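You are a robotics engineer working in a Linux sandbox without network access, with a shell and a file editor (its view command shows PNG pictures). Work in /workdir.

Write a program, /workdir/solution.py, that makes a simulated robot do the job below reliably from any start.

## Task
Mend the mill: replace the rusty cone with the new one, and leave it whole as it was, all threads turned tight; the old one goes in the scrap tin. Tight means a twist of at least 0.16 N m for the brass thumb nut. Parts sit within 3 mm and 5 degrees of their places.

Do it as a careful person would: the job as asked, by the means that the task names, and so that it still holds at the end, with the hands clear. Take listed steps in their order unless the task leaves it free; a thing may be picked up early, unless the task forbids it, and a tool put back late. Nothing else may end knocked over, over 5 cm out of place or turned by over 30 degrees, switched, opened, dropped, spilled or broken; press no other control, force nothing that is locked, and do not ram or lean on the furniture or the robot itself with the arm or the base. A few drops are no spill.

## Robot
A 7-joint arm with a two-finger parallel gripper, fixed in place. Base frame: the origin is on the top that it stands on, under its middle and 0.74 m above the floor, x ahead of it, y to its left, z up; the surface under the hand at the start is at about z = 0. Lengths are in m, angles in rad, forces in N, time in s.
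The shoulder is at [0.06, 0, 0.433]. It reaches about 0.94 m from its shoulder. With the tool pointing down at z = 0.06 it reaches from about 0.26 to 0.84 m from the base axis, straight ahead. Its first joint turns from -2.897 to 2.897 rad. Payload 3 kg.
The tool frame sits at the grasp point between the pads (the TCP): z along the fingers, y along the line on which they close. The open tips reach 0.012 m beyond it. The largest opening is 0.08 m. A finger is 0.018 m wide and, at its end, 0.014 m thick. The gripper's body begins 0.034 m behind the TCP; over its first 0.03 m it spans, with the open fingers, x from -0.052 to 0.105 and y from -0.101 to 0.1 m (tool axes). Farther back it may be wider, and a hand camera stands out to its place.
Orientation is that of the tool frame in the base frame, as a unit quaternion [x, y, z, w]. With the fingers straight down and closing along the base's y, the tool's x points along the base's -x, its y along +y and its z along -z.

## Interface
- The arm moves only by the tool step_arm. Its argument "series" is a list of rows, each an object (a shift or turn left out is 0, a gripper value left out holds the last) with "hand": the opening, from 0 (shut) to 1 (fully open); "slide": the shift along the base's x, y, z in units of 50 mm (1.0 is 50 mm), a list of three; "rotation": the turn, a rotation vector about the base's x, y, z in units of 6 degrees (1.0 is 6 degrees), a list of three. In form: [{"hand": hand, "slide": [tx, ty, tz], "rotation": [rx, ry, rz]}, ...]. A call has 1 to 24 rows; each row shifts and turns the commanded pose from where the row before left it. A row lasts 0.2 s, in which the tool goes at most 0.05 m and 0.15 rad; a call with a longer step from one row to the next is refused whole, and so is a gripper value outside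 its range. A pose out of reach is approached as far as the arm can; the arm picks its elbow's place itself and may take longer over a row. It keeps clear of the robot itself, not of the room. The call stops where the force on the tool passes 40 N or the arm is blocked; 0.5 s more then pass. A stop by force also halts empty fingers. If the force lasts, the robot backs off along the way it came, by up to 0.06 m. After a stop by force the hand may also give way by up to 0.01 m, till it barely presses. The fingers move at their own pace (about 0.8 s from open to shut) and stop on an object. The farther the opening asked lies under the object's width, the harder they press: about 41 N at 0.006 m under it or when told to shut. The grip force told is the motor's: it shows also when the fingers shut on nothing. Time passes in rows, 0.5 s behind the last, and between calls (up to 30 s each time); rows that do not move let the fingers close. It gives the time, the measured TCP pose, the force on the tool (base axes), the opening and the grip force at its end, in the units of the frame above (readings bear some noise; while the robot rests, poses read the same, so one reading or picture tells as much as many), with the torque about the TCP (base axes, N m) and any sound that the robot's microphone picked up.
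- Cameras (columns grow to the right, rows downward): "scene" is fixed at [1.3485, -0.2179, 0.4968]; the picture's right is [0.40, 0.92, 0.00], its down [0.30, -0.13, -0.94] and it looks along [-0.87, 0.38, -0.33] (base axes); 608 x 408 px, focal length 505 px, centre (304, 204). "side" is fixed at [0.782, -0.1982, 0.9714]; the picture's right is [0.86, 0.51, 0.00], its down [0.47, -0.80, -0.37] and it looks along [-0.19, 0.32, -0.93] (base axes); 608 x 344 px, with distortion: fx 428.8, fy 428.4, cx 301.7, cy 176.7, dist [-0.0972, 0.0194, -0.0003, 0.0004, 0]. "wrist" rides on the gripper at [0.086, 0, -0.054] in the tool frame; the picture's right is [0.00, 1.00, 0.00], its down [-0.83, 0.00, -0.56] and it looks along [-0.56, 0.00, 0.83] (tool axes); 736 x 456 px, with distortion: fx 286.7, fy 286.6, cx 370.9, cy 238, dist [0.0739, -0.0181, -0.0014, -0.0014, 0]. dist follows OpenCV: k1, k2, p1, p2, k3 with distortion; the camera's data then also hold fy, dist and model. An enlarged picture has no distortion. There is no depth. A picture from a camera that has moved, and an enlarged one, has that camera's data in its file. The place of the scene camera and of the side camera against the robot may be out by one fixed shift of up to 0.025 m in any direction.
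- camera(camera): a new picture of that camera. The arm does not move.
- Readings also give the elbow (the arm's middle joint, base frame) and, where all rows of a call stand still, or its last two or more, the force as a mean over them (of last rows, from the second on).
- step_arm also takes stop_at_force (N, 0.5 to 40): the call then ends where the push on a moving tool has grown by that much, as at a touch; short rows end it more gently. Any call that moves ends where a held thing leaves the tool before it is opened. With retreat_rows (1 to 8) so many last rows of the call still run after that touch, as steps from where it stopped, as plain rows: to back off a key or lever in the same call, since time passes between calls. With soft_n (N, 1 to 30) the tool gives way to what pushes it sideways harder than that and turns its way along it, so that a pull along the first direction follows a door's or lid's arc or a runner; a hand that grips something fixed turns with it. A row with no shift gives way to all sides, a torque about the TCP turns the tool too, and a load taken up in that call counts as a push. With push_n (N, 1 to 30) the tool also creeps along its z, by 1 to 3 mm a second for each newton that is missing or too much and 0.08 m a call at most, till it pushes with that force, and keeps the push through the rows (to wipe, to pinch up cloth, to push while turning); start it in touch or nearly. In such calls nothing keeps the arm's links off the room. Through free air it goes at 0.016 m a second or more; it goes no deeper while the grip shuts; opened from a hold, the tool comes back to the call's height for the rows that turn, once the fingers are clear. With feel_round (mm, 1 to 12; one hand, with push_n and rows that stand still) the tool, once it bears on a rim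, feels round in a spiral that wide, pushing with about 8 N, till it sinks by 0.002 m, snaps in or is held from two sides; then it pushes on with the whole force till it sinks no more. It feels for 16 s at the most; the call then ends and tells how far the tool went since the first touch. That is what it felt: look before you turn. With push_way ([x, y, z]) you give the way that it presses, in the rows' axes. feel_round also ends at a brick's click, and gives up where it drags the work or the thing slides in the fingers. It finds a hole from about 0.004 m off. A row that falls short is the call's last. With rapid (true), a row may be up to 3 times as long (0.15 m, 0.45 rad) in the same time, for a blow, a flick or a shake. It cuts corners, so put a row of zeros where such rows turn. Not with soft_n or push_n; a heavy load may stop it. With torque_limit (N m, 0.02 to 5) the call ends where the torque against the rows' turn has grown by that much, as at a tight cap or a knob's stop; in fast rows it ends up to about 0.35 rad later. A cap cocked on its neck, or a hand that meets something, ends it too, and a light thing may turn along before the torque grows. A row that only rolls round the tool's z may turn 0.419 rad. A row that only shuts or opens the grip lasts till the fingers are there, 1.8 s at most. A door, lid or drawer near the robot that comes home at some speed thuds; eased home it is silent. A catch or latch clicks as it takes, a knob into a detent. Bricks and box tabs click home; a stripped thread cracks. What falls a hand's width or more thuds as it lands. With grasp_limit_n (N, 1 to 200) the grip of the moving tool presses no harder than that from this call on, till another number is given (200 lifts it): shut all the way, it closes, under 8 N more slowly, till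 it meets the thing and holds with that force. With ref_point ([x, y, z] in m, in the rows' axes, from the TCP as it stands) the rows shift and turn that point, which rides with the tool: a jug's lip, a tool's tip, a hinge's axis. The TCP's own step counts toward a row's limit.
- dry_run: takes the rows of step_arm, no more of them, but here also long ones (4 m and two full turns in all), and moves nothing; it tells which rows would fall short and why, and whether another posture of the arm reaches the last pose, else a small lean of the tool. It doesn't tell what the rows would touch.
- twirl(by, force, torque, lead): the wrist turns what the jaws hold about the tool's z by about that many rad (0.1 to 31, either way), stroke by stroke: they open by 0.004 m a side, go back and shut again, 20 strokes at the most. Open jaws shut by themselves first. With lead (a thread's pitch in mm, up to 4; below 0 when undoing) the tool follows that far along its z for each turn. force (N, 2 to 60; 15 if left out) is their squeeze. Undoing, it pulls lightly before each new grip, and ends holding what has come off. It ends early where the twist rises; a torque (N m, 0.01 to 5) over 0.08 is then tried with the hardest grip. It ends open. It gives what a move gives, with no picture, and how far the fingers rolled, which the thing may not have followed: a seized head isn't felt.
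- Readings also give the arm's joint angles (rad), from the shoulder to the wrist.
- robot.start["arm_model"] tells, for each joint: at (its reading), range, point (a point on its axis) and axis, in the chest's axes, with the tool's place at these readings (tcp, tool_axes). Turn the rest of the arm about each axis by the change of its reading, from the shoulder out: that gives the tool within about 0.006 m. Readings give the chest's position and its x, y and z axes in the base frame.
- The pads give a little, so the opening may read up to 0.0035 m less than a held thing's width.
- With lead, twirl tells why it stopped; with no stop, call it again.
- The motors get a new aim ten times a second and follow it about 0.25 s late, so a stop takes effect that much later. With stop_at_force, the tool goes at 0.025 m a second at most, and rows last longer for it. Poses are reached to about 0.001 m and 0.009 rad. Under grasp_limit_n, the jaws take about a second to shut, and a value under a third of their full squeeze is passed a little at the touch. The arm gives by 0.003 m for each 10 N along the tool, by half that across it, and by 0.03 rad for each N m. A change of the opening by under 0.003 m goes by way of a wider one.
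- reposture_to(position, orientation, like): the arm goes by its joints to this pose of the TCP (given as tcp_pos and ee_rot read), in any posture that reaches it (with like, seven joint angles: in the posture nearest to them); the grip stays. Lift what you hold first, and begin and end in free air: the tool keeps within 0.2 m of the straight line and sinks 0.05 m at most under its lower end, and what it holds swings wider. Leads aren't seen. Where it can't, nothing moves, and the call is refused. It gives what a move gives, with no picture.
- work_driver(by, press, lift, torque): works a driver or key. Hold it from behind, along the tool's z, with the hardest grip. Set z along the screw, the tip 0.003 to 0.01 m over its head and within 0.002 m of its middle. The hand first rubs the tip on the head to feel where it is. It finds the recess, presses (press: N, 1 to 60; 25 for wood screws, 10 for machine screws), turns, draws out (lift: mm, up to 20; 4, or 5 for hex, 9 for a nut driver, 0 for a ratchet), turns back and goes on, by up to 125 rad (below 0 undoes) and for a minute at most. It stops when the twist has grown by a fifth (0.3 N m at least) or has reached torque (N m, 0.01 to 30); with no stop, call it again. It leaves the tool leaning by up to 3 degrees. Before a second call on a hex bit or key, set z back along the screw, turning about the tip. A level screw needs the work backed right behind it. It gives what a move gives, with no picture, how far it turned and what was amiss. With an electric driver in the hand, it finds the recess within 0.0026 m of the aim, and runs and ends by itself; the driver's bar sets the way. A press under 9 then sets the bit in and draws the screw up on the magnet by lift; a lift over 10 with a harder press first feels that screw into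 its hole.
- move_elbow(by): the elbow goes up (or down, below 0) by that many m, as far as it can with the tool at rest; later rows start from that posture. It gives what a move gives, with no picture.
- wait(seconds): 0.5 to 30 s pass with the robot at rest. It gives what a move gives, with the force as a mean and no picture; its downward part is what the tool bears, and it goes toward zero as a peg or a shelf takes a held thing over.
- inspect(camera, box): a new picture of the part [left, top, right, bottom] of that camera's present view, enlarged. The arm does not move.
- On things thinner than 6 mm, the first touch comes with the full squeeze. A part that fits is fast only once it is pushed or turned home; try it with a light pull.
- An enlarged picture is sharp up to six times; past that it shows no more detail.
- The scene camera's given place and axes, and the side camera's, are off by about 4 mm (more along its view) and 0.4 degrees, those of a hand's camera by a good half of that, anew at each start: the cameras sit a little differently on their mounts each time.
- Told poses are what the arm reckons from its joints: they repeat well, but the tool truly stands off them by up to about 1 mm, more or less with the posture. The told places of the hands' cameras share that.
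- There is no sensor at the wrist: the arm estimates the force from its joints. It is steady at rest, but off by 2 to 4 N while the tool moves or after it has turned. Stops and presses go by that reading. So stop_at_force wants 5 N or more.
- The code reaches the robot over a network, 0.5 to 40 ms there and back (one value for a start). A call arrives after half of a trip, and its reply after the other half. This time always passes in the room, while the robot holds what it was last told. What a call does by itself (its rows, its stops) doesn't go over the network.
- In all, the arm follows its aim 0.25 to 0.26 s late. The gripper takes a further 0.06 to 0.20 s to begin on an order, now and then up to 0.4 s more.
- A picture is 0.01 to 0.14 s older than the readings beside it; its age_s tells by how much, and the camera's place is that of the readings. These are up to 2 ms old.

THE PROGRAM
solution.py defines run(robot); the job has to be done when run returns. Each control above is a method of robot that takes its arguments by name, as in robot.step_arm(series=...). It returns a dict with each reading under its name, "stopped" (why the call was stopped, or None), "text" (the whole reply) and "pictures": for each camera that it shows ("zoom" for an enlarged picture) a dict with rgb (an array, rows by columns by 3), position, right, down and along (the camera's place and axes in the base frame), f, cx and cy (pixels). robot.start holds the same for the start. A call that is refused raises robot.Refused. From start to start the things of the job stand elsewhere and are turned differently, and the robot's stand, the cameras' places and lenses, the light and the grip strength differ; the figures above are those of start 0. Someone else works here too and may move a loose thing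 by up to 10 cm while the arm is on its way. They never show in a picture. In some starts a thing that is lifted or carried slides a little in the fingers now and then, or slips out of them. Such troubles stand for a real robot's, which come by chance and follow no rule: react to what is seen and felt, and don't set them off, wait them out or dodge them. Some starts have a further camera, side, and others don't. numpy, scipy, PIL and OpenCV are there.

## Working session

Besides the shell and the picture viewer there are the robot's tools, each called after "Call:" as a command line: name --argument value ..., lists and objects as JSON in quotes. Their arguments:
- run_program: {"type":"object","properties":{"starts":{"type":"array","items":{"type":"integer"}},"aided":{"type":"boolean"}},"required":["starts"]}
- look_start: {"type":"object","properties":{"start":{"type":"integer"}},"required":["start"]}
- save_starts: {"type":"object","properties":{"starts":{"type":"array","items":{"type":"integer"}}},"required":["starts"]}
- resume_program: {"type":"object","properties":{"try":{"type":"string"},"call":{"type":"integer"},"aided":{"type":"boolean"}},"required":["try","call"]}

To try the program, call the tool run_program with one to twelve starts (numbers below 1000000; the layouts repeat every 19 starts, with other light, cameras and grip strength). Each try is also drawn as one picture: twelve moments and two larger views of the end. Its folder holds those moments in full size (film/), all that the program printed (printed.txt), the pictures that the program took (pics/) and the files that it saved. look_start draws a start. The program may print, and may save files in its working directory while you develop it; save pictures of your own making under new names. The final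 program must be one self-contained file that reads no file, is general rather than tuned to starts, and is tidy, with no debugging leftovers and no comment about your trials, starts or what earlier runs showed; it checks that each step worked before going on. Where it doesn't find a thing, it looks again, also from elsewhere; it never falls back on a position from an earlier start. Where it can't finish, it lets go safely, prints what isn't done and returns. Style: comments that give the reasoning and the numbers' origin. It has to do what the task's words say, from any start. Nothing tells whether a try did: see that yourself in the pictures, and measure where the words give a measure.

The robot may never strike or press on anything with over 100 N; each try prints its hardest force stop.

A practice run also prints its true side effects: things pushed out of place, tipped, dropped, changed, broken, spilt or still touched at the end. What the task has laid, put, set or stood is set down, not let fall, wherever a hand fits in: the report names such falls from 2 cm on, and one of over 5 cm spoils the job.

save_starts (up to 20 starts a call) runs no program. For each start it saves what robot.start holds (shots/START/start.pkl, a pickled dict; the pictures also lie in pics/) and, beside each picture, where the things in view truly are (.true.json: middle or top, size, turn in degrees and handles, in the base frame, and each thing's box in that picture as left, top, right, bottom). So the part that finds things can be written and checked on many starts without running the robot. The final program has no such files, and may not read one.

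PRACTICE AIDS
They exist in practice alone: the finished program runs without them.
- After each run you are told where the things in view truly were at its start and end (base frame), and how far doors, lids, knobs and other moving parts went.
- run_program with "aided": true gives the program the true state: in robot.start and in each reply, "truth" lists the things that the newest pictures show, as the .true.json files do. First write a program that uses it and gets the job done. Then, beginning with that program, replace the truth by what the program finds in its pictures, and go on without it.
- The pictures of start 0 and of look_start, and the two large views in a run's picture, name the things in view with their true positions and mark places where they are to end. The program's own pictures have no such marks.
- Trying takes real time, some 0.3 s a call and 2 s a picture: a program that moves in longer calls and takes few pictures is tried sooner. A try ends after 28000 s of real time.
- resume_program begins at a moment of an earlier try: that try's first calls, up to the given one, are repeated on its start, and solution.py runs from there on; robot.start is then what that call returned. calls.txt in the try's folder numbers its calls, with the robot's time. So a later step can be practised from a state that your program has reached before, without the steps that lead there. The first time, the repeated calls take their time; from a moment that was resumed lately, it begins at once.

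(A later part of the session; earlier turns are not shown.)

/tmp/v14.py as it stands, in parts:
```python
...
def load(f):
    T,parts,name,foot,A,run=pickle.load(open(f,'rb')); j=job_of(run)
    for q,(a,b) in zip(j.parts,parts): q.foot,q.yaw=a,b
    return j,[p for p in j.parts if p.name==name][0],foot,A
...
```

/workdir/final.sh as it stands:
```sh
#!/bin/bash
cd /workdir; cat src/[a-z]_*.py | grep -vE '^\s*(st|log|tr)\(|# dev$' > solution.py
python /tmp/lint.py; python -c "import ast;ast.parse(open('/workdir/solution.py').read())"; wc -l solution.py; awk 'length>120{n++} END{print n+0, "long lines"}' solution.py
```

```bash
cd /workdir && ./final.sh | tail -2; cmp solution.py bak/final1.py && echo same as final1
```

```text
1796 solution.py
0 long lines
same as final1
```

Call:
run_program --starts '[212,213,214,215,216,217,218,1001,1002,1003,1004,1005]'

```text
start 212: the program ran to its end; ended at 703 s after 402 calls; force stops 0; side effects: none; picture: runs/053_start212/film.png
truly, at the start (base frame, m): new cone middle [0.415, 0.364, 0.045], turned -175.0 degrees; brass hopper middle [0.304, 0.403, 0.117], turned 45.0 degrees; hopper lid middle [0.304, 0.403, 0.146], turned 45.0 degrees; mill crank middle [0.329, 0.428, 0.176], turned 45.0 degrees; brass thumb nut middle [0.304, 0.403, 0.182], turned 45.0 degrees; scrap top [0.607, 0.516, 0.004], turned 21.0 degrees; poppy mill leaflet middle [0.055, 0.497, 0.133], turned 47.0 degrees
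truly, at the end (base frame, m): new cone middle [0.304, 0.403, 0.128], turned -135.0 degrees; brass hopper middle [0.304, 0.402, 0.117], turned 46.0 degrees; hopper lid middle [0.304, 0.403, 0.146], turned 45.0 degrees; mill crank middle [0.329, 0.428, 0.176], turned 45.0 degrees; brass thumb nut middle [0.304, 0.403, 0.182], turned 62.0 degrees; rusty cone middle [0.609, 0.515, 0.049], turned 106.0 degrees; scrap top [0.607, 0.516, 0.004], turned 21.0 degrees; poppy mill leaflet middle [0.055, 0.497, 0.133], turned 47.0 degrees
looking for the nut
The mill is mended, its nut is tight, and the rusty cone is in the tin.

start 213: the program ran to its end; ended at 677 s after 391 calls; force stops 0; side effects: none; picture: runs/053_start213/film.png
truly, at the start (base frame, m): new cone middle [0.759, 0.1, 0.045], turned -28.0 degrees; brass hopper middle [0.55, 0.12, 0.117], turned 0.0 degrees; hopper lid middle [0.55, 0.12, 0.146], turned 0.0 degrees; mill crank middle [0.585, 0.12, 0.176], turned 0.0 degrees; brass thumb nut middle [0.55, 0.12, 0.182], turned 0.0 degrees; scrap top [0.804, -0.015, 0.004], turned -9.0 degrees; poppy mill leaflet middle [0.525, 0.379, 0.133], turned -13.0 degrees
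truly, at the end (base frame, m): new cone middle [0.55, 0.12, 0.128], turned 0.0 degrees; brass hopper middle [0.55, 0.119, 0.117], turned 1.0 degrees; hopper lid middle [0.55, 0.12, 0.146], turned 0.0 degrees; mill crank middle [0.585, 0.12, 0.176], turned 0.0 degrees; brass thumb nut middle [0.55, 0.12, 0.182], turned -180.0 degrees; rusty cone middle [0.806, -0.016, 0.049], turned -75.0 degrees; scrap top [0.804, -0.015, 0.004], turned -9.0 degrees; poppy mill leaflet middle [0.525, 0.379, 0.133], turned -13.0 degrees; scrap tin middle [0.804, -0.015, 0.015], turned -9.0 degrees
The mill is mended, its nut is tight, and the rusty cone is in the tin.

start 214: the program ran to its end; ended at 682 s after 387 calls; force stops 0; side effects: none; picture: runs/053_start214/film.png
truly, at the start (base frame, m): new cone middle [0.319, 0.415, 0.045], turned -80.0 degrees; brass hopper middle [0.198, 0.368, 0.117], turned 45.0 degrees; hopper lid middle [0.198, 0.368, 0.146], turned 45.0 degrees; mill crank middle [0.223, 0.393, 0.176], turned 45.0 degrees; brass thumb nut middle [0.198, 0.368, 0.182], turned 45.0 degrees; scrap top [0.399, 0.552, 0.004], turned -55.0 degrees
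truly, at the end (base frame, m): new cone middle [0.198, 0.368, 0.128], turned -45.0 degrees; brass hopper middle [0.198, 0.368, 0.117], turned 50.0 degrees; hopper lid middle [0.197, 0.368, 0.146], turned 45.0 degrees; mill crank middle [0.223, 0.393, 0.176], turned 45.0 degrees; brass thumb nut middle [0.198, 0.368, 0.182], turned -135.0 degrees; rusty cone middle [0.401, 0.553, 0.049], turned -135.0 degrees; scrap top [0.399, 0.552, 0.004], turned -55.0 degrees; poppy mill leaflet middle [-0.061, 0.467, 0.133], turned 38.0 degrees; scrap tin middle [0.399, 0.552, 0.015], turned -55.0 degrees
The mill is mended, its nut is tight, and the rusty cone is in the tin.

start 215: the program ran to its end; ended at 671 s after 392 calls; force stops 0; side effects: none; picture: runs/053_start215/film.png
truly, at the start (base frame, m): new cone middle [-0.01, -0.521, 0.045], turned -85.0 degrees; brass hopper middle [0.12, -0.35, 0.117], turned -90.0 degrees; hopper lid middle [0.12, -0.35, 0.146], turned -90.0 degrees; mill crank middle [0.12, -0.385, 0.176], turned -90.0 degrees; brass thumb nut middle [0.12, -0.35, 0.182], turned -90.0 degrees; scrap top [0.168, -0.705, 0.004], turned -59.0 degrees
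truly, at the end (base frame, m): new cone middle [0.12, -0.35, 0.128], turned 179.0 degrees; brass hopper middle [0.12, -0.35, 0.117], turned -89.0 degrees; hopper lid middle [0.12, -0.349, 0.146], turned -91.0 degrees; mill crank middle [0.12, -0.385, 0.176], turned -91.0 degrees; brass thumb nut middle [0.12, -0.35, 0.182], turned -30.0 degrees; rusty cone middle [0.166, -0.706, 0.049], turned 34.0 degrees; scrap top [0.168, -0.705, 0.004], turned -59.0 degrees; poppy mill leaflet middle [0.466, -0.438, 0.133], turned -92.0 degrees
The mill is mended, its nut is tight, and the rusty cone is in the tin.

start 216: the program ran to its end; ended at 718 s after 397 calls; force stops 0; side effects: none; picture: runs/053_start216/film.png
truly, at the start (base frame, m): new cone middle [0.155, 0.497, 0.045], turned -72.0 degrees; brass hopper middle [0.233, 0.403, 0.117], turned 45.0 degrees; hopper lid middle [0.233, 0.403, 0.146], turned 45.0 degrees; mill crank middle [0.258, 0.428, 0.176], turned 45.0 degrees; brass thumb nut middle [0.233, 0.403, 0.182], turned 45.0 degrees; scrap top [0.367, 0.623, 0.004], turned 176.0 degrees
truly, at the end (base frame, m): new cone middle [0.233, 0.403, 0.128], turned -44.0 degrees; brass hopper middle [0.233, 0.403, 0.117], turned 46.0 degrees; hopper lid middle [0.233, 0.403, 0.146], turned 45.0 degrees; mill crank middle [0.257, 0.428, 0.176], turned 46.0 degrees; brass thumb nut middle [0.233, 0.403, 0.182], turned -135.0 degrees; rusty cone middle [0.367, 0.621, 0.049], turned -131.0 degrees; scrap top [0.367, 0.623, 0.004], turned 176.0 degrees; poppy mill leaflet middle [0.064, 0.68, 0.133], turned 48.0 degrees; scrap tin middle [0.367, 0.623, 0.015], turned 176.0 degrees
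looking for the crank
The mill is mended, its nut is tight, and the rusty cone is in the tin.

start 217: the program ran to its end; ended at 663 s after 377 calls; force stops 0; side effects: none; picture: runs/053_start217/film.png
truly, at the start (base frame, m): new cone middle [0.606, -0.322, 0.045], turned 109.0 degrees; brass hopper middle [0.403, -0.233, 0.117], turned -45.0 degrees; hopper lid middle [0.403, -0.233, 0.146], turned -45.0 degrees; mill crank middle [0.428, -0.258, 0.176], turned -45.0 degrees; brass thumb nut middle [0.403, -0.233, 0.182], turned -45.0 degrees; scrap top [0.616, -0.498, 0.004], turned -23.0 degrees; poppy mill leaflet middle [0.594, -0.103, 0.133], turned -43.0 degrees
truly, at the end (base frame, m): new cone middle [0.403, -0.234, 0.128], turned 45.0 degrees; brass hopper middle [0.402, -0.233, 0.117], turned -44.0 degrees; hopper lid middle [0.403, -0.234, 0.146], turned -45.0 degrees; mill crank middle [0.428, -0.259, 0.176], turned -45.0 degrees; brass thumb nut middle [0.403, -0.233, 0.182], turned 15.0 degrees; rusty cone middle [0.598, -0.483, 0.049], turned -116.0 degrees; scrap top [0.616, -0.498, 0.004], turned -23.0 degrees; poppy mill leaflet middle [0.594, -0.103, 0.133], turned -43.0 degrees
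The mill is mended, its nut is tight, and the rusty cone is in the tin.

start 218: the program ran to its end; ended at 745 s after 427 calls; force stops 0; side effects: none; picture: runs/053_start218/film.png
truly, at the start (base frame, m): new cone middle [0.689, 0.083, 0.045], turned 46.0 degrees; brass hopper middle [0.55, 0.12, 0.117], turned 0.0 degrees; hopper lid middle [0.55, 0.12, 0.146], turned 0.0 degrees; mill crank middle [0.585, 0.12, 0.176], turned 0.0 degrees; brass thumb nut middle [0.55, 0.12, 0.182], turned 0.0 degrees; scrap top [0.835, 0.056, 0.004], turned -71.0 degrees
truly, at the end (base frame, m): new cone middle [0.55, 0.12, 0.128], turned 90.0 degrees; brass hopper middle [0.55, 0.12, 0.117], turned -1.0 degrees; hopper lid middle [0.55, 0.12, 0.146], turned -4.0 degrees; mill crank middle [0.585, 0.121, 0.176], turned 0.0 degrees; brass thumb nut middle [0.55, 0.12, 0.182], turned -179.0 degrees; rusty cone middle [0.81, 0.054, 0.049], turned -71.0 degrees; scrap top [0.835, 0.056, 0.004], turned -71.0 degrees; poppy mill leaflet middle [0.55, 0.369, 0.133], turned -14.0 degrees
the rusty cone slipped out of the fingers
looking for the rusty cone
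the new cone slipped out of the fingers
looking for the new cone
The mill is mended, its nut is tight, and the rusty cone is in the tin.

start 1001: the program ran to its end; ended at 718 s after 401 calls; force stops 0; side effects: none; picture: runs/053_start1001/film.png
truly, at the start (base frame, m): new cone middle [0.347, 0.303, 0.045], turned 107.0 degrees; brass hopper middle [0.198, 0.368, 0.117], turned 45.0 degrees; hopper lid middle [0.198, 0.368, 0.146], turned 45.0 degrees; mill crank middle [0.223, 0.393, 0.176], turned 45.0 degrees; brass thumb nut middle [0.198, 0.368, 0.182], turned 45.0 degrees; scrap top [0.334, 0.502, 0.004], turned 45.0 degrees; poppy mill leaflet middle [0.11, 0.568, 0.133], turned 38.0 degrees
truly, at the end (base frame, m): new cone middle [0.198, 0.368, 0.128], turned 135.0 degrees; brass hopper middle [0.198, 0.367, 0.117], turned 46.0 degrees; hopper lid middle [0.198, 0.368, 0.146], turned 45.0 degrees; mill crank middle [0.223, 0.392, 0.176], turned 45.0 degrees; brass thumb nut middle [0.198, 0.368, 0.182], turned 104.0 degrees; rusty cone middle [0.326, 0.48, 0.049], turned -62.0 degrees; scrap top [0.334, 0.502, 0.004], turned 45.0 degrees; poppy mill leaflet middle [0.11, 0.568, 0.133], turned 38.0 degrees; scrap tin middle [0.334, 0.502, 0.015], turned 45.0 degrees
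The mill is mended, its nut is tight, and the rusty cone is in the tin.

start 1002: the program ran to its end; ended at 651 s after 376 calls; force stops 0; side effects: none; picture: runs/053_start1002/film.png
truly, at the start (base frame, m): new cone middle [0.386, 0.532, 0.045], turned 54.0 degrees; brass hopper middle [0.304, 0.403, 0.117], turned 45.0 degrees; hopper lid middle [0.304, 0.403, 0.146], turned 45.0 degrees; mill crank middle [0.329, 0.428, 0.176], turned 45.0 degrees; brass thumb nut middle [0.304, 0.403, 0.182], turned 45.0 degrees; scrap top [0.502, 0.625, 0.004], turned -63.0 degrees; poppy mill leaflet middle [0.094, 0.626, 0.133], turned 49.0 degrees
truly, at the end (base frame, m): new cone middle [0.304, 0.403, 0.128], turned 44.0 degrees; brass hopper middle [0.305, 0.403, 0.117], turned 45.0 degrees; hopper lid middle [0.305, 0.403, 0.146], turned 45.0 degrees; mill crank middle [0.33, 0.428, 0.176], turned 44.0 degrees; brass thumb nut middle [0.304, 0.403, 0.182], turned -135.0 degrees; rusty cone middle [0.504, 0.624, 0.049], turned -19.0 degrees; scrap top [0.502, 0.625, 0.004], turned -63.0 degrees; poppy mill leaflet middle [0.094, 0.626, 0.133], turned 49.0 degrees
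The mill is mended, its nut is tight, and the rusty cone is in the tin.

start 1003: the program ran to its end; ended at 691 s after 391 calls; force stops 0; side effects: none; picture: runs/053_start1003/film.png
truly, at the start (base frame, m): new cone middle [0.512, 0.266, 0.045], turned 125.0 degrees; brass hopper middle [0.375, 0.332, 0.117], turned 45.0 degrees; hopper lid middle [0.375, 0.332, 0.146], turned 45.0 degrees; mill crank middle [0.4, 0.357, 0.176], turned 45.0 degrees; brass thumb nut middle [0.375, 0.332, 0.182], turned 45.0 degrees; scrap top [0.547, 0.457, 0.004], turned -23.0 degrees
truly, at the end (base frame, m): new cone middle [0.375, 0.332, 0.128], turned 135.0 degrees; brass hopper middle [0.374, 0.332, 0.117], turned 47.0 degrees; hopper lid middle [0.375, 0.332, 0.146], turned 45.0 degrees; mill crank middle [0.4, 0.357, 0.176], turned 45.0 degrees; brass thumb nut middle [0.375, 0.332, 0.182], turned 105.0 degrees; rusty cone middle [0.546, 0.458, 0.049], turned -150.0 degrees; scrap top [0.548, 0.457, 0.004], turned -23.0 degrees; poppy mill leaflet middle [0.1, 0.448, 0.133], turned 29.0 degrees; scrap tin middle [0.548, 0.457, 0.015], turned -23.0 degrees
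The mill is mended, its nut is tight, and the rusty cone is in the tin.

start 1004: the program ran to its end; ended at 760 s after 420 calls; force stops 0; side effects: none; picture: runs/053_start1004/film.png
truly, at the start (base frame, m): new cone middle [0.428, 0.548, 0.045], turned -124.0 degrees; brass hopper middle [0.375, 0.332, 0.117], turned 45.0 degrees; hopper lid middle [0.375, 0.332, 0.146], turned 45.0 degrees; mill crank middle [0.399, 0.357, 0.176], turned 45.0 degrees; brass thumb nut middle [0.375, 0.332, 0.182], turned 45.0 degrees; scrap top [0.551, 0.499, 0.004], turned -45.0 degrees
truly, at the end (base frame, m): new cone middle [0.375, 0.332, 0.128], turned -135.0 degrees; brass hopper middle [0.375, 0.332, 0.117], turned 44.0 degrees; hopper lid middle [0.374, 0.332, 0.146], turned 88.0 degrees; mill crank middle [0.399, 0.357, 0.176], turned 45.0 degrees; brass thumb nut middle [0.375, 0.332, 0.182], turned 106.0 degrees; rusty cone middle [0.551, 0.501, 0.049], turned -148.0 degrees; scrap top [0.551, 0.499, 0.004], turned -45.0 degrees; poppy mill leaflet middle [0.252, 0.628, 0.133], turned 56.0 degrees; scrap tin middle [0.551, 0.499, 0.015], turned -45.0 degrees
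looking for the lid
The mill is mended, its nut is tight, and the rusty cone is in the tin.

start 1005: the program ran to its end; ended at 709 s after 403 calls; force stops 0; side effects: none; picture: runs/053_start1005/film.png
truly, at the start (base frame, m): new cone middle [0.495, 0.493, 0.045], turned -76.0 degrees; brass hopper middle [0.339, 0.438, 0.117], turned 45.0 degrees; hopper lid middle [0.339, 0.438, 0.146], turned 45.0 degrees; mill crank middle [0.364, 0.463, 0.176], turned 45.0 degrees; brass thumb nut middle [0.339, 0.438, 0.182], turned 45.0 degrees; scrap top [0.521, 0.718, 0.004], turned 49.0 degrees
truly, at the end (base frame, m): new cone middle [0.339, 0.438, 0.128], turned -45.0 degrees; brass hopper middle [0.339, 0.438, 0.117], turned 46.0 degrees; hopper lid middle [0.339, 0.439, 0.146], turned 93.0 degrees; mill crank middle [0.364, 0.463, 0.176], turned 45.0 degrees; brass thumb nut middle [0.339, 0.438, 0.182], turned -134.0 degrees; rusty cone middle [0.509, 0.697, 0.049], turned -77.0 degrees; scrap top [0.521, 0.718, 0.004], turned 49.0 degrees; poppy mill leaflet middle [0.149, 0.593, 0.133], turned 44.0 degrees
looking for the lid
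The mill is mended, its nut is tight, and the rusty cone is in the tin.
```

```bash
cd /workdir && cmp solution.py bak/final1.py && echo identical && wc -l solution.py && python3 -m py_compile solution.py && echo compiles && grep -nE "truth|open\(|pickle|imwrite|\.save\(|np\.load|start [0-9]|trial" solution.py | head; sed -n 1,60p solution.py
```

```text
identical
1796 solution.py
compiles
502:    trials = (np.indices(2 * counts + 1).reshape(len(x), -1).T - counts) * spans / np.maximum(counts, 1)
504:    for batch in np.array_split(trials, len(trials) // 4000 + 1):
507:    x = trials[np.concatenate(scores).argmax()]
"""Mend the poppy mill: swap its rusty cone for the new one and screw the mill tight again.

On the mill's spindle sit, from below, the cone, the hopper, the lid, the crank and the thumb nut. The program
  1. finds the mill, the scrap tin and the new cone with the wrist camera, and maps the bare table round them,
  2. unscrews the nut, and stands the nut, the crank, the lid and the hopper on the table,
  3. stands the rusty cone in the tin,
  4. puts on the new cone, the hopper, the lid and the crank, turned as it was, and feels that they are seated,
  5. runs the nut down and tightens it.
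A loose part is looked at just before it is taken. One that has been moved or has slipped out of the fingers is
searched for, and is stood up again if it has fallen over.

Lengths are in m, angles in rad and forces in N, in the base frame; the table top is z = 0. A part's `foot` is the
point where its axis meets its underside. The hand's `yaw` is the way its camera looks, and its `lean` is its tilt
about the line on which the fingers close.
"""

from contextlib import suppress
from itertools import product
from typing import NamedTuple

import cv2
import numpy as np
from scipy import ndimage
from scipy.optimize import least_squares
from scipy.spatial.transform import Rotation

UP = np.array([0.0, 0.0, 1.0])
deg = np.radians


class Trouble(Exception):
    """A step could not be done; the text says which."""


class Blocked(Trouble):
    """A move did not arrive."""


class Dropped(Trouble):
    """The held part has left the fingers."""


def say(*words):
    print(*words, flush=True)


def wrap(angle, period=2 * np.pi):
    """The same angle, within half a period of 0."""
    return (angle + period / 2) % period - period / 2


def heading(angle):
    """The level unit vector in that direction."""
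    return np.array([np.cos(angle), np.sin(angle), 0.0])


def yaw_of(axes):
    return np.arctan2(axes[1, 0], axes[0, 0])
```

Call:
run_program --starts '[3101,3102,3103,3104,3105,3106,3107,3108,3109,3110,3111,3112]'

```text
start 3101: the program ran to its end; ended at 795 s after 464 calls; force stops 0; side effects: none; picture: runs/054_start3101/film.png
truly, at the start (base frame, m): new cone middle [0.759, 0.1, 0.045], turned -29.0 degrees; brass hopper middle [0.55, 0.12, 0.117], turned 0.0 degrees; hopper lid middle [0.55, 0.12, 0.146], turned 0.0 degrees; mill crank middle [0.585, 0.12, 0.176], turned 0.0 degrees; brass thumb nut middle [0.55, 0.12, 0.182], turned 0.0 degrees; scrap top [0.804, -0.015, 0.004], turned -9.0 degrees
truly, at the end (base frame, m): new cone middle [0.55, 0.12, 0.128], turned 0.0 degrees; brass hopper middle [0.55, 0.119, 0.117], turned 1.0 degrees; hopper lid middle [0.55, 0.12, 0.146], turned 0.0 degrees; mill crank middle [0.585, 0.12, 0.176], turned 0.0 degrees; brass thumb nut middle [0.55, 0.12, 0.182], turned 62.0 degrees; rusty cone middle [0.802, -0.017, 0.049], turned -76.0 degrees; scrap top [0.804, -0.015, 0.004], turned -9.0 degrees; poppy mill leaflet middle [0.525, 0.379, 0.133], turned -13.0 degrees; scrap tin middle [0.804, -0.015, 0.015], turned -9.0 degrees
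the lid slipped out of the fingers
looking for the lid
The mill is mended, its nut is tight, and the rusty cone is in the tin.

start 3102: the program ran to its end; ended at 763 s after 422 calls; force stops 0; side effects: none; picture: runs/054_start3102/film.png
truly, at the start (base frame, m): new cone middle [0.319, 0.415, 0.045], turned -80.0 degrees; brass hopper middle [0.198, 0.368, 0.117], turned 45.0 degrees; hopper lid middle [0.198, 0.368, 0.146], turned 45.0 degrees; mill crank middle [0.223, 0.393, 0.176], turned 45.0 degrees; brass thumb nut middle [0.198, 0.368, 0.182], turned 45.0 degrees; scrap top [0.399, 0.552, 0.004], turned -55.0 degrees
truly, at the end (base frame, m): new cone middle [0.198, 0.368, 0.128], turned -44.0 degrees; brass hopper middle [0.197, 0.367, 0.117], turned 46.0 degrees; hopper lid middle [0.197, 0.367, 0.146], turned 45.0 degrees; mill crank middle [0.222, 0.393, 0.176], turned 46.0 degrees; brass thumb nut middle [0.198, 0.368, 0.182], turned 27.0 degrees; rusty cone middle [0.397, 0.55, 0.049], turned -135.0 degrees; scrap top [0.399, 0.552, 0.004], turned -55.0 degrees; poppy mill leaflet middle [-0.061, 0.467, 0.133], turned 38.0 degrees; scrap tin middle [0.399, 0.552, 0.015], turned -55.0 degrees
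looking for the nut
The mill is mended, its nut is tight, and the rusty cone is in the tin.

start 3103: the program ran to its end; ended at 782 s after 448 calls; force stops 0; side effects: none; picture: runs/054_start3103/film.png
truly, at the start (base frame, m): new cone middle [-0.01, -0.521, 0.045], turned -85.0 degrees; brass hopper middle [0.12, -0.35, 0.117], turned -90.0 degrees; hopper lid middle [0.12, -0.35, 0.146], turned -90.0 degrees; mill crank middle [0.12, -0.385, 0.176], turned -90.0 degrees; brass thumb nut middle [0.12, -0.35, 0.182], turned -90.0 degrees; scrap top [0.168, -0.705, 0.004], turned -59.0 degrees; poppy mill leaflet middle [0.466, -0.438, 0.133], turned -92.0 degrees
truly, at the end (base frame, m): new cone middle [0.12, -0.35, 0.128], turned -180.0 degrees; brass hopper middle [0.12, -0.351, 0.117], turned -89.0 degrees; hopper lid middle [0.12, -0.35, 0.146], turned -90.0 degrees; mill crank middle [0.121, -0.385, 0.176], turned -90.0 degrees; brass thumb nut middle [0.12, -0.35, 0.182], turned 62.0 degrees; rusty cone middle [0.169, -0.703, 0.049], turned 85.0 degrees; scrap top [0.168, -0.705, 0.004], turned -59.0 degrees; poppy mill leaflet middle [0.466, -0.438, 0.133], turned -92.0 degrees
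the hopper slipped out of the fingers
looking for the hopper
looking for the nut
The mill is mended, its nut is tight, and the rusty cone is in the tin.

start 3104: the program ran to its end; ended at 756 s after 417 calls; force stops 0; side effects: none; picture: runs/054_start3104/film.png
truly, at the start (base frame, m): new cone middle [0.156, 0.497, 0.045], turned -72.0 degrees; brass hopper middle [0.233, 0.403, 0.117], turned 45.0 degrees; hopper lid middle [0.233, 0.403, 0.146], turned 45.0 degrees; mill crank middle [0.258, 0.428, 0.176], turned 45.0 degrees; brass thumb nut middle [0.233, 0.403, 0.182], turned 45.0 degrees; scrap top [0.367, 0.623, 0.004], turned 176.0 degrees; poppy mill leaflet middle [0.064, 0.68, 0.133], turned 48.0 degrees
truly, at the end (base frame, m): new cone middle [0.233, 0.403, 0.128], turned -44.0 degrees; brass hopper middle [0.233, 0.402, 0.117], turned -63.0 degrees; hopper lid middle [0.233, 0.403, 0.146], turned 45.0 degrees; mill crank middle [0.258, 0.428, 0.176], turned 46.0 degrees; brass thumb nut middle [0.233, 0.403, 0.182], turned -136.0 degrees; rusty cone middle [0.369, 0.622, 0.049], turned -130.0 degrees; scrap top [0.367, 0.623, 0.004], turned 176.0 degrees; poppy mill leaflet middle [0.064, 0.68, 0.133], turned 48.0 degrees; scrap tin middle [0.367, 0.623, 0.015], turned 176.0 degrees
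looking for the hopper
The mill is mended, its nut is tight, and the rusty cone is in the tin.

start 3105: the program ran to its end; ended at 735 s after 414 calls; force stops 0; side effects: none; picture: runs/054_start3105/film.png
truly, at the start (base frame, m): new cone middle [0.606, -0.322, 0.045], turned 109.0 degrees; brass hopper middle [0.403, -0.233, 0.117], turned -45.0 degrees; hopper lid middle [0.403, -0.233, 0.146], turned -45.0 degrees; mill crank middle [0.428, -0.258, 0.176], turned -45.0 degrees; brass thumb nut middle [0.403, -0.233, 0.182], turned -45.0 degrees; scrap top [0.616, -0.498, 0.004], turned -23.0 degrees; poppy mill leaflet middle [0.594, -0.103, 0.133], turned -43.0 degrees
truly, at the end (base frame, m): new cone middle [0.403, -0.233, 0.128], turned 46.0 degrees; brass hopper middle [0.403, -0.233, 0.117], turned -43.0 degrees; hopper lid middle [0.403, -0.233, 0.146], turned -46.0 degrees; mill crank middle [0.428, -0.258, 0.176], turned -44.0 degrees; brass thumb nut middle [0.403, -0.233, 0.182], turned 14.0 degrees; rusty cone middle [0.613, -0.498, 0.049], turned -64.0 degrees; scrap top [0.616, -0.498, 0.004], turned -23.0 degrees; poppy mill leaflet middle [0.594, -0.103, 0.133], turned -43.0 degrees
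the new cone slipped out of the fingers
looking for the new cone
The mill is mended, its nut is tight, and the rusty cone is in the tin.

start 3106: the program ran to its end; ended at 654 s after 380 calls; force stops 0; side effects: none; picture: runs/054_start3106/film.png
truly, at the start (base frame, m): new cone middle [0.689, 0.082, 0.045], turned 46.0 degrees; brass hopper middle [0.55, 0.12, 0.117], turned 0.0 degrees; hopper lid middle [0.55, 0.12, 0.146], turned 0.0 degrees; mill crank middle [0.585, 0.12, 0.176], turned 0.0 degrees; brass thumb nut middle [0.55, 0.12, 0.182], turned 0.0 degrees; scrap top [0.835, 0.056, 0.004], turned -71.0 degrees; poppy mill leaflet middle [0.55, 0.369, 0.133], turned -14.0 degrees
truly, at the end (base frame, m): new cone middle [0.55, 0.12, 0.128], turned 90.0 degrees; brass hopper middle [0.55, 0.119, 0.117], turned 2.0 degrees; hopper lid middle [0.55, 0.12, 0.146], turned 1.0 degrees; mill crank middle [0.585, 0.12, 0.176], turned 0.0 degrees; brass thumb nut middle [0.55, 0.12, 0.182], turned -180.0 degrees; rusty cone middle [0.812, 0.056, 0.049], turned 33.0 degrees; scrap top [0.835, 0.056, 0.004], turned -71.0 degrees; poppy mill leaflet middle [0.55, 0.369, 0.133], turned -14.0 degrees
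The mill is mended, its nut is tight, and the rusty cone is in the tin.

start 3107: the program ran to its end; ended at 1068 s after 574 calls; force stops 0; side effects: none; picture: runs/054_start3107/film.png
truly, at the start (base frame, m): new cone middle [0.431, -0.2, 0.045], turned -54.0 degrees; brass hopper middle [0.332, -0.233, 0.117], turned -45.0 degrees; hopper lid middle [0.332, -0.233, 0.146], turned -45.0 degrees; mill crank middle [0.357, -0.258, 0.176], turned -45.0 degrees; brass thumb nut middle [0.332, -0.233, 0.182], turned -45.0 degrees; scrap top [0.47, -0.395, 0.004], turned 133.0 degrees; poppy mill leaflet middle [0.594, -0.127, 0.133], turned -53.0 degrees
truly, at the end (base frame, m): new cone middle [0.333, -0.233, 0.128], turned 135.0 degrees; brass hopper middle [0.332, -0.233, 0.117], turned -73.0 degrees; hopper lid middle [0.332, -0.234, 0.146], turned -45.0 degrees; mill crank middle [0.357, -0.258, 0.176], turned -45.0 degrees; brass thumb nut middle [0.332, -0.233, 0.182], turned 15.0 degrees; rusty cone middle [0.468, -0.395, 0.049], turned 122.0 degrees; scrap top [0.47, -0.395, 0.004], turned 133.0 degrees; poppy mill leaflet middle [0.596, -0.126, 0.133], turned -53.0 degrees; scrap tin middle [0.47, -0.395, 0.015], turned 133.0 degrees
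the hopper slipped out of the fingers
looking for the hopper
the new cone slipped out of the fingers
looking for the new cone
looking for the new cone
looking for the new cone
The mill is mended, its nut is tight, and the rusty cone is in the tin.

start 3108: the program ran to its end; ended at 704 s after 397 calls; force stops 0; side effects: none; picture: runs/054_start3108/film.png
truly, at the start (base frame, m): new cone middle [0.432, 0.011, 0.045], turned -58.0 degrees; brass hopper middle [0.45, 0.12, 0.117], turned 0.0 degrees; hopper lid middle [0.45, 0.12, 0.146], turned 0.0 degrees; mill crank middle [0.485, 0.12, 0.176], turned 0.0 degrees; brass thumb nut middle [0.45, 0.12, 0.182], turned 0.0 degrees; scrap top [0.698, 0.007, 0.004], turned -39.0 degrees
truly, at the end (base frame, m): new cone middle [0.45, 0.12, 0.128], turned -90.0 degrees; brass hopper middle [0.45, 0.12, 0.117], turned 1.0 degrees; hopper lid middle [0.449, 0.12, 0.146], turned 0.0 degrees; mill crank middle [0.485, 0.12, 0.176], turned 0.0 degrees; brass thumb nut middle [0.45, 0.12, 0.182], turned -179.0 degrees; rusty cone middle [0.696, 0.006, 0.049], turned 137.0 degrees; scrap top [0.698, 0.007, 0.004], turned -39.0 degrees; poppy mill leaflet middle [0.431, 0.338, 0.133], turned -12.0 degrees; scrap tin middle [0.698, 0.007, 0.015], turned -39.0 degrees
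The mill is mended, its nut is tight, and the rusty cone is in the tin.

start 3109: the program ran to its end; ended at 747 s after 426 calls; force stops 0; side effects: none; picture: runs/054_start3109/film.png
truly, at the start (base frame, m): new cone middle [0.498, 0.441, 0.045], turned -77.0 degrees; brass hopper middle [0.445, 0.262, 0.117], turned 45.0 degrees; hopper lid middle [0.445, 0.262, 0.146], turned 45.0 degrees; mill crank middle [0.47, 0.286, 0.176], turned 45.0 degrees; brass thumb nut middle [0.445, 0.262, 0.182], turned 45.0 degrees; scrap top [0.651, 0.377, 0.004], turned 155.0 degrees; poppy mill leaflet middle [0.288, 0.483, 0.133], turned 52.0 degrees
truly, at the end (base frame, m): new cone middle [0.445, 0.261, 0.128], turned -45.0 degrees; brass hopper middle [0.445, 0.261, 0.117], turned 46.0 degrees; hopper lid middle [0.446, 0.261, 0.146], turned 45.0 degrees; mill crank middle [0.47, 0.286, 0.176], turned 45.0 degrees; brass thumb nut middle [0.445, 0.262, 0.182], turned -104.0 degrees; rusty cone middle [0.652, 0.376, 0.049], turned -161.0 degrees; scrap top [0.651, 0.377, 0.004], turned 155.0 degrees; poppy mill leaflet middle [0.288, 0.483, 0.133], turned 52.0 degrees; scrap tin middle [0.651, 0.377, 0.015], turned 155.0 degrees
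looking for the crank
The mill is mended, its nut is tight, and the rusty cone is in the tin.

start 3110: the program ran to its end; ended at 1289 s after 675 calls; force stops 0; side effects: none; picture: runs/054_start3110/film.png
truly, at the start (base frame, m): new cone middle [0.347, 0.303, 0.045], turned 107.0 degrees; brass hopper middle [0.198, 0.368, 0.117], turned 45.0 degrees; hopper lid middle [0.198, 0.368, 0.146], turned 45.0 degrees; mill crank middle [0.223, 0.393, 0.176], turned 45.0 degrees; brass thumb nut middle [0.198, 0.368, 0.182], turned 45.0 degrees; scrap top [0.334, 0.502, 0.004], turned 45.0 degrees; poppy mill leaflet middle [0.11, 0.568, 0.133], turned 38.0 degrees
truly, at the end (base frame, m): new cone middle [0.198, 0.368, 0.128], turned 135.0 degrees; brass hopper middle [0.198, 0.367, 0.117], turned 45.0 degrees; hopper lid middle [0.198, 0.368, 0.146], turned 43.0 degrees; mill crank middle [0.222, 0.393, 0.176], turned 45.0 degrees; brass thumb nut middle [0.198, 0.368, 0.182], turned -135.0 degrees; rusty cone middle [0.326, 0.481, 0.049], turned -63.0 degrees; scrap top [0.334, 0.502, 0.004], turned 45.0 degrees; poppy mill leaflet middle [0.11, 0.568, 0.133], turned 38.0 degrees; scrap tin middle [0.334, 0.502, 0.015], turned 45.0 degrees
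the crank slipped out of the fingers
looking for the crank
looking for the crank
the crank did not seat
The mill is mended, its nut is tight, and the rusty cone is in the tin.

start 3111: the program ran to its end; ended at 754 s after 431 calls; force stops 0; side effects: none; picture: runs/054_start3111/film.png
truly, at the start (base frame, m): new cone middle [0.386, 0.532, 0.045], turned 54.0 degrees; brass hopper middle [0.304, 0.403, 0.117], turned 45.0 degrees; hopper lid middle [0.304, 0.403, 0.146], turned 45.0 degrees; mill crank middle [0.329, 0.428, 0.176], turned 45.0 degrees; brass thumb nut middle [0.304, 0.403, 0.182], turned 45.0 degrees; scrap top [0.502, 0.625, 0.004], turned -63.0 degrees; poppy mill leaflet middle [0.094, 0.626, 0.133], turned 49.0 degrees
truly, at the end (base frame, m): new cone middle [0.304, 0.403, 0.128], turned 135.0 degrees; brass hopper middle [0.304, 0.403, 0.117], turned 46.0 degrees; hopper lid middle [0.305, 0.403, 0.146], turned 45.0 degrees; mill crank middle [0.329, 0.428, 0.176], turned 45.0 degrees; brass thumb nut middle [0.304, 0.403, 0.182], turned -1.0 degrees; rusty cone middle [0.502, 0.623, 0.049], turned -139.0 degrees; scrap top [0.502, 0.625, 0.004], turned -63.0 degrees; poppy mill leaflet middle [0.094, 0.626, 0.133], turned 49.0 degrees
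the crank slipped out of the fingers
looking for the crank
looking for the nut
The mill is mended, its nut is tight, and the rusty cone is in the tin.

start 3112: the program ran to its end; ended at 748 s after 417 calls; force stops 0; side effects: none; picture: runs/054_start3112/film.png
truly, at the start (base frame, m): new cone middle [0.512, 0.266, 0.045], turned 125.0 degrees; brass hopper middle [0.375, 0.332, 0.117], turned 45.0 degrees; hopper lid middle [0.375, 0.332, 0.146], turned 45.0 degrees; mill crank middle [0.4, 0.357, 0.176], turned 45.0 degrees; brass thumb nut middle [0.375, 0.332, 0.182], turned 45.0 degrees; scrap top [0.547, 0.457, 0.004], turned -23.0 degrees
truly, at the end (base frame, m): new cone middle [0.375, 0.333, 0.128], turned 135.0 degrees; brass hopper middle [0.374, 0.332, 0.117], turned 46.0 degrees; hopper lid middle [0.375, 0.333, 0.146], turned 164.0 degrees; mill crank middle [0.4, 0.357, 0.176], turned 45.0 degrees; brass thumb nut middle [0.375, 0.332, 0.182], turned 108.0 degrees; rusty cone middle [0.547, 0.458, 0.049], turned -151.0 degrees; scrap top [0.548, 0.457, 0.004], turned -23.0 degrees; poppy mill leaflet middle [0.1, 0.448, 0.133], turned 29.0 degrees; scrap tin middle [0.548, 0.457, 0.015], turned -23.0 degrees
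looking for the lid
The mill is mended, its nut is tight, and the rusty cone is in the tin.
```

View /workdir/runs/054_start3104/film.png

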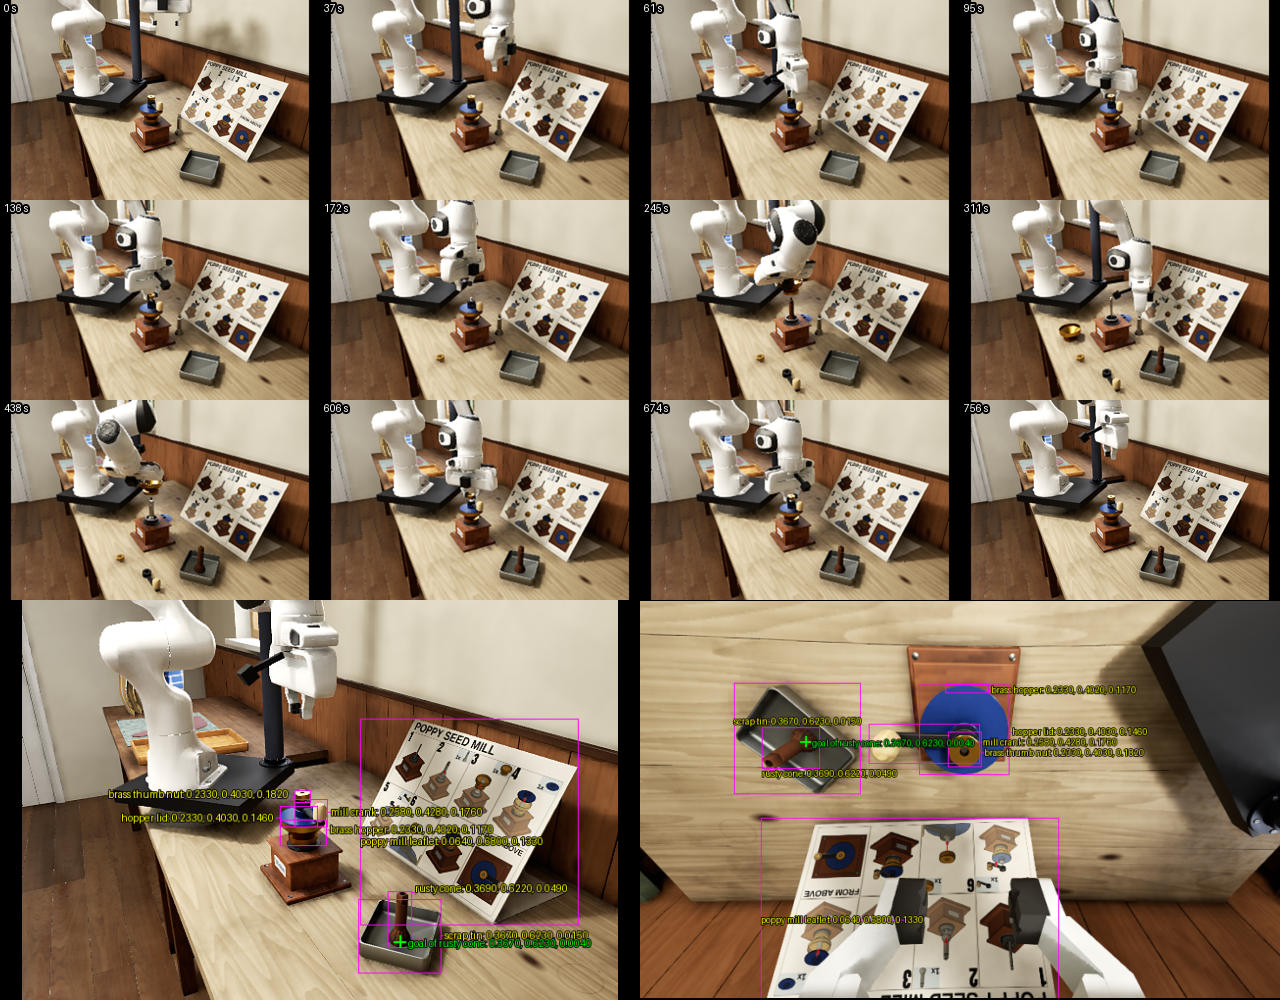

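```bash
cd /workdir && ls runs/054_start3104 && ls runs/054_start3104/pics | grep -c png && ls runs/054_start3104/pics | grep png | tr '\n' ' ' && echo && ls runs/054_start3104/film && cat runs/054_start3104/printed.txt | head -20; ls shots | head -3; python3 - <<'E'
import json,glob
f=sorted(glob.glob('/workdir/shots/*/pics/*wrist*.true.json'))[0]
print(f)
d=json.load(open(f))
print(json.dumps(d)[:2500])
E
```

```text
calls.txt
film
film.png
pics
printed.txt
solution.py
38
000_scene.png 000_side.png 000_wrist.png 001_wrist.png 004_wrist.png 006_wrist.png 009_wrist.png 013_zoom.png 016_zoom.png 018_zoom.png 022_wrist.png 024_wrist.png 026_wrist.png 033_zoom.png 036_zoom.png 042_zoom.png 044_zoom.png 046_zoom.png 192_zoom.png 206_zoom.png 209_zoom.png 234_zoom.png 236_zoom.png 242_zoom.png 244_zoom.png 246_zoom.png 252_zoom.png 254_zoom.png 259_zoom.png 266_zoom.png 268_zoom.png 292_zoom.png 294_zoom.png 323_zoom.png 325_zoom.png 342_zoom.png 353_zoom.png 355_zoom.png 
00_0s.png
01_37s.png
02_61s.png
03_95s.png
04_136s.png
05_172s.png
06_245s.png
07_311s.png
08_438s.png
09_606s.png
10_674s.png
11_756s.png
looking for the hopper
The mill is mended, its nut is tight, and the rusty cone is in the tin.
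0
1
10
/workdir/shots/0/pics/000_wrist.true.json
{"time_s": 0.0, "things": [{"name": "new cone", "centre": [0.715, 0.081, 0.045], "size": [0.035, 0.035, 0.09], "yaw": -3.0, "tilt": 0, "foot_top_z": [0.0, 0.09], "box": [414, 208, 437, 246]}, {"name": "brass hopper", "centre": [0.55, 0.12, 0.117], "size": [0.086, 0.088, 0.047], "yaw": 0.0, "tilt": 0, "foot_top_z": [0.093, 0.14], "box": [449, 114, 500, 167]}, {"name": "hopper lid", "centre": [0.55, 0.12, 0.146], "size": [0.09, 0.092, 0.023], "yaw": 0.0, "tilt": 0, "foot_top_z": [0.134, 0.157], "box": [450, 114, 532, 192]}, {"name": "mill crank", "centre": [0.585, 0.12, 0.176], "size": [0.099, 0.03, 0.038], "yaw": 0.0, "tilt": 3, "foot_top_z": [0.155, 0.197], "box": [472, 149, 510, 236]}, {"name": "brass thumb nut", "centre": [0.55, 0.12, 0.182], "size": [0.029, 0.029, 0.016], "yaw": 0.0, "tilt": 0, "foot_top_z": [0.174, 0.19], "box": [486, 154, 520, 185]}, {"name": "scrap", "top": [0.792, 0.193, 0.004], "size": [0.124, 0.104], "yaw": 0.0}]}
```

```bash
cd /workdir && python3 - <<'E'
from PIL import Image
fs=['259_zoom','266_zoom','268_zoom','292_zoom','294_zoom','355_zoom']
ims=[Image.open(f'runs/054_start3104/pics/{f}.png').convert('RGB') for f in fs]
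W=480;H=400
out=Image.new('RGB',(W*3,H*2))
for i,im in enumerate(ims):
    im.thumbnail((W,H))
    out.paste(im,((i%3)*W,(i//3)*H))
out.save('/tmp/round_parts.png')
E
grep -nE "^def |^class |^    def " solution.py | sed -n 1,200p
```

```text
31:class Trouble(Exception):
35:class Blocked(Trouble):
39:class Dropped(Trouble):
43:def say(*words):
47:def wrap(angle, period=2 * np.pi):
52:def heading(angle):
57:def yaw_of(axes):
61:def at(xy, z):
66:def turn(vector):
71:def turn_of(matrix):
75:def hand_axes(yaw, lean=0.0):
87:class Kinematics:
90:    def __init__(self, start):
102:    def bearing(self, p):
106:    def forward(self, q):
117:    def posture(self, p, yaw, lean=0.0):
134:    def forearm(self, q):
140:    def margin(self, q):
145:class Arm:
148:    def __init__(self, robot):
154:    def read(self, reply):
162:    def sync(self):
169:    def send(self, poses, **options):
189:    def take(self, part):
197:    def check_hold(self):
202:    def line(self, p, yaw=None, lean=None, speed=0.15, eased=True, **options):
219:    def move(self, p, yaw=None, lean=None, speed=0.15):
231:    def raise_elbow(self, slack=0.5):
246:    def settle(self, p, tolerance=0.0005):
256:    def touch(self, z, force=5.0, speed=0.005):
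271:    def feel_round(self, push):
277:    def roll(self, angle, rise=0.0, pace=0.4, **options):
284:    def fingers(self, gap, squeeze=HARDEST):
295:class Picture:
298:    def __init__(self, data):
308:    def correct(self, error):
314:    def blurred(self, width):
319:    def pixel(self, points):
332:    def sample(self, points, blur=0):
337:    def blank(self, points):
346:def ring(centre, radius, count=24):
352:def grid(centre, reach, step, z=0.0):
366:class Edges:
369:    def __init__(self, points, outward, cue, side):
373:    def circle(cls, z, radius, cue, side=0, count=48):
379:    def line(cls, start, end, cue, side=0, count=10):
385:    def fields(self):
388:    def __add__(self, other):
391:    def __getitem__(self, chosen):
394:    def posed(self, shift, axes, eye):
398:    def seen(self, picture, foot, axes):
410:class Shape:
417:    def __init__(self, tilts, rights, bodies, top=(), underside=()):
424:    def resting(self, axes):
428:    def posed(self, shift, axes, eye):
462:def contrast(rgb, pixel, normal, cue):
464:    def colour(where):
471:def trace(picture, points, normal, cue, reach):
483:def fit(picture, edges, pose, spans):
493:    def pixel(x):
523:def refine(pictures, shape, foot, axes):
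550:def sightings(pictures, model, poses, centre, reach, step, cap, least=0.4, count=2):
585:def upright(turns):
590:def locate(pictures, shape, centre, reach, sink):
619:def wall(radius, low, high, cue, count=48):
624:def frame(half_x, half_y, z, cue, side=0, share=0.7, count=6):
632:def bar(start, end, half, low, high, cue):
653:def drum(cue, *profile, x=0.0):
658:def tipped(*angles):
686:class Solid(NamedTuple):
695:    def beside(self, points):
700:    def hull(self, bottom):
711:class Grip(NamedTuple):
720:class Part:
727:    def __init__(self, name, solids, edges, shape=None, grip=None, turns=0, seat=0.0):
734:    def spare_grip(self, tilt, twist):
748:    def placed(self, solids=None):
753:    def hulls(self):
757:class Hold:
760:    def __init__(self, part, lean, grip=None, twist=0.0):
766:    def tcp(self, foot, yaw):
769:    def foot(self, tcp, yaw):
773:def make_parts():
805:def level(foot, yaw):
810:class Eyes:
813:    def __init__(self, robot, arm):
821:    def develop(self, data):
833:    def look(self):
836:    def zoom(self, points, margin, finest=4500):
850:    def calibrate(self, views, nut, lid):
884:    def check(self, part, span):
893:def best_yaw(pictures, edges, foot, low=0.0, high=2 * np.pi):
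919:def hand_balls(tcps, yaw, lean, opening):
927:def headroom(height, lean):
932:def tint(rgb):
938:class Table:
947:    def __init__(self, mill, pictures):
972:    def grown(self, mask, by):
975:    def shrunk(self, mask, by):
978:    def closed(self, mask, by):
981:    def signed(self, mask):
985:    def update(self, parts):
992:    def block(self, place):
997:    def lookup(self, field, points):
1002:    def clearance(self, centres, radius, solids, slope=0.0):
1016:    def standing_room(self, part, feet, yaw, solids):
1038:class Job:
1039:    def __init__(self, robot):
1051:    def wound(self, yaw, place):
1056:    def in_mill(self, part):
1059:    def others(self, but):
1062:    def solids(self, but, mill=True):
1068:    def judge(self, hold, foot, yaw, solids):
1085:    def travel(self, place, yaw, lean=0.0):
1105:    def within_reach(self, place):
1115:    def stand_over(self, place):
1123:    def attempt(self, action):
1133:    def orbit(self, place):
1146:    def all_round(self, place, take):
1160:    def find_mill(self):
1173:    def calibrate(self, height):
1186:    def blanked(self, pictures, but=None):
1193:    def standing(self, part, pictures, centre, reach):
1200:    def survey(self):
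1216:    def close_look(self, part, place, pictures, reach=0.03):
1225:    def on_mill(self, part, pictures):
1235:    def whereabouts(self, part, place):
1260:    def find(self, part, confirm, place=None):
1291:    def glance(self, part):
1298:    def roomiest(self, hold, foot, options, solids):
1311:    def way_to_grip(self, hold, foot, yaw, solids):
1320:    def pick(self, part, lean):
1345:    def grasp(self, hold, tcp, yaw, aside=0.0):
1366:    def take(self, hold):
1370:    def rescues(self, part, foot, axes):
1403:    def rescue(self, part, foot, axes):
1436:    def shoves(self, part, points):
1459:    def shove(self, part, foot, axes):
1472:    def let_go(self, height):
1478:    def set_down(self, foot, yaw, early=0.005):
1493:    def parking_place(self, hold, start):
1535:    def park(self, wish=None):
1547:    def carry(self, part, deliver, lean=None):
1563:    def in_tin(self, point):
1568:    def tin_place(self, hold):
1580:    def into_tin(self):
1588:    def scrap(self):
1603:    def thread(self, seat):
1629:    def height_of(self, part):
1640:    def square_cone(self):
1654:    def mount(self):
1668:    def build(self):
1684:    def nut_is_free(self):
1693:    def grip_nut(self, foot, roll, squeeze):
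1703:    def unscrew(self, foot):
1716:    def screw_on(self):
1737:    def tighten(self):
1757:    def take_apart(self):
1764:    def steps(self):
1772:    def stand_clear(self):
1786:def run(robot):
```

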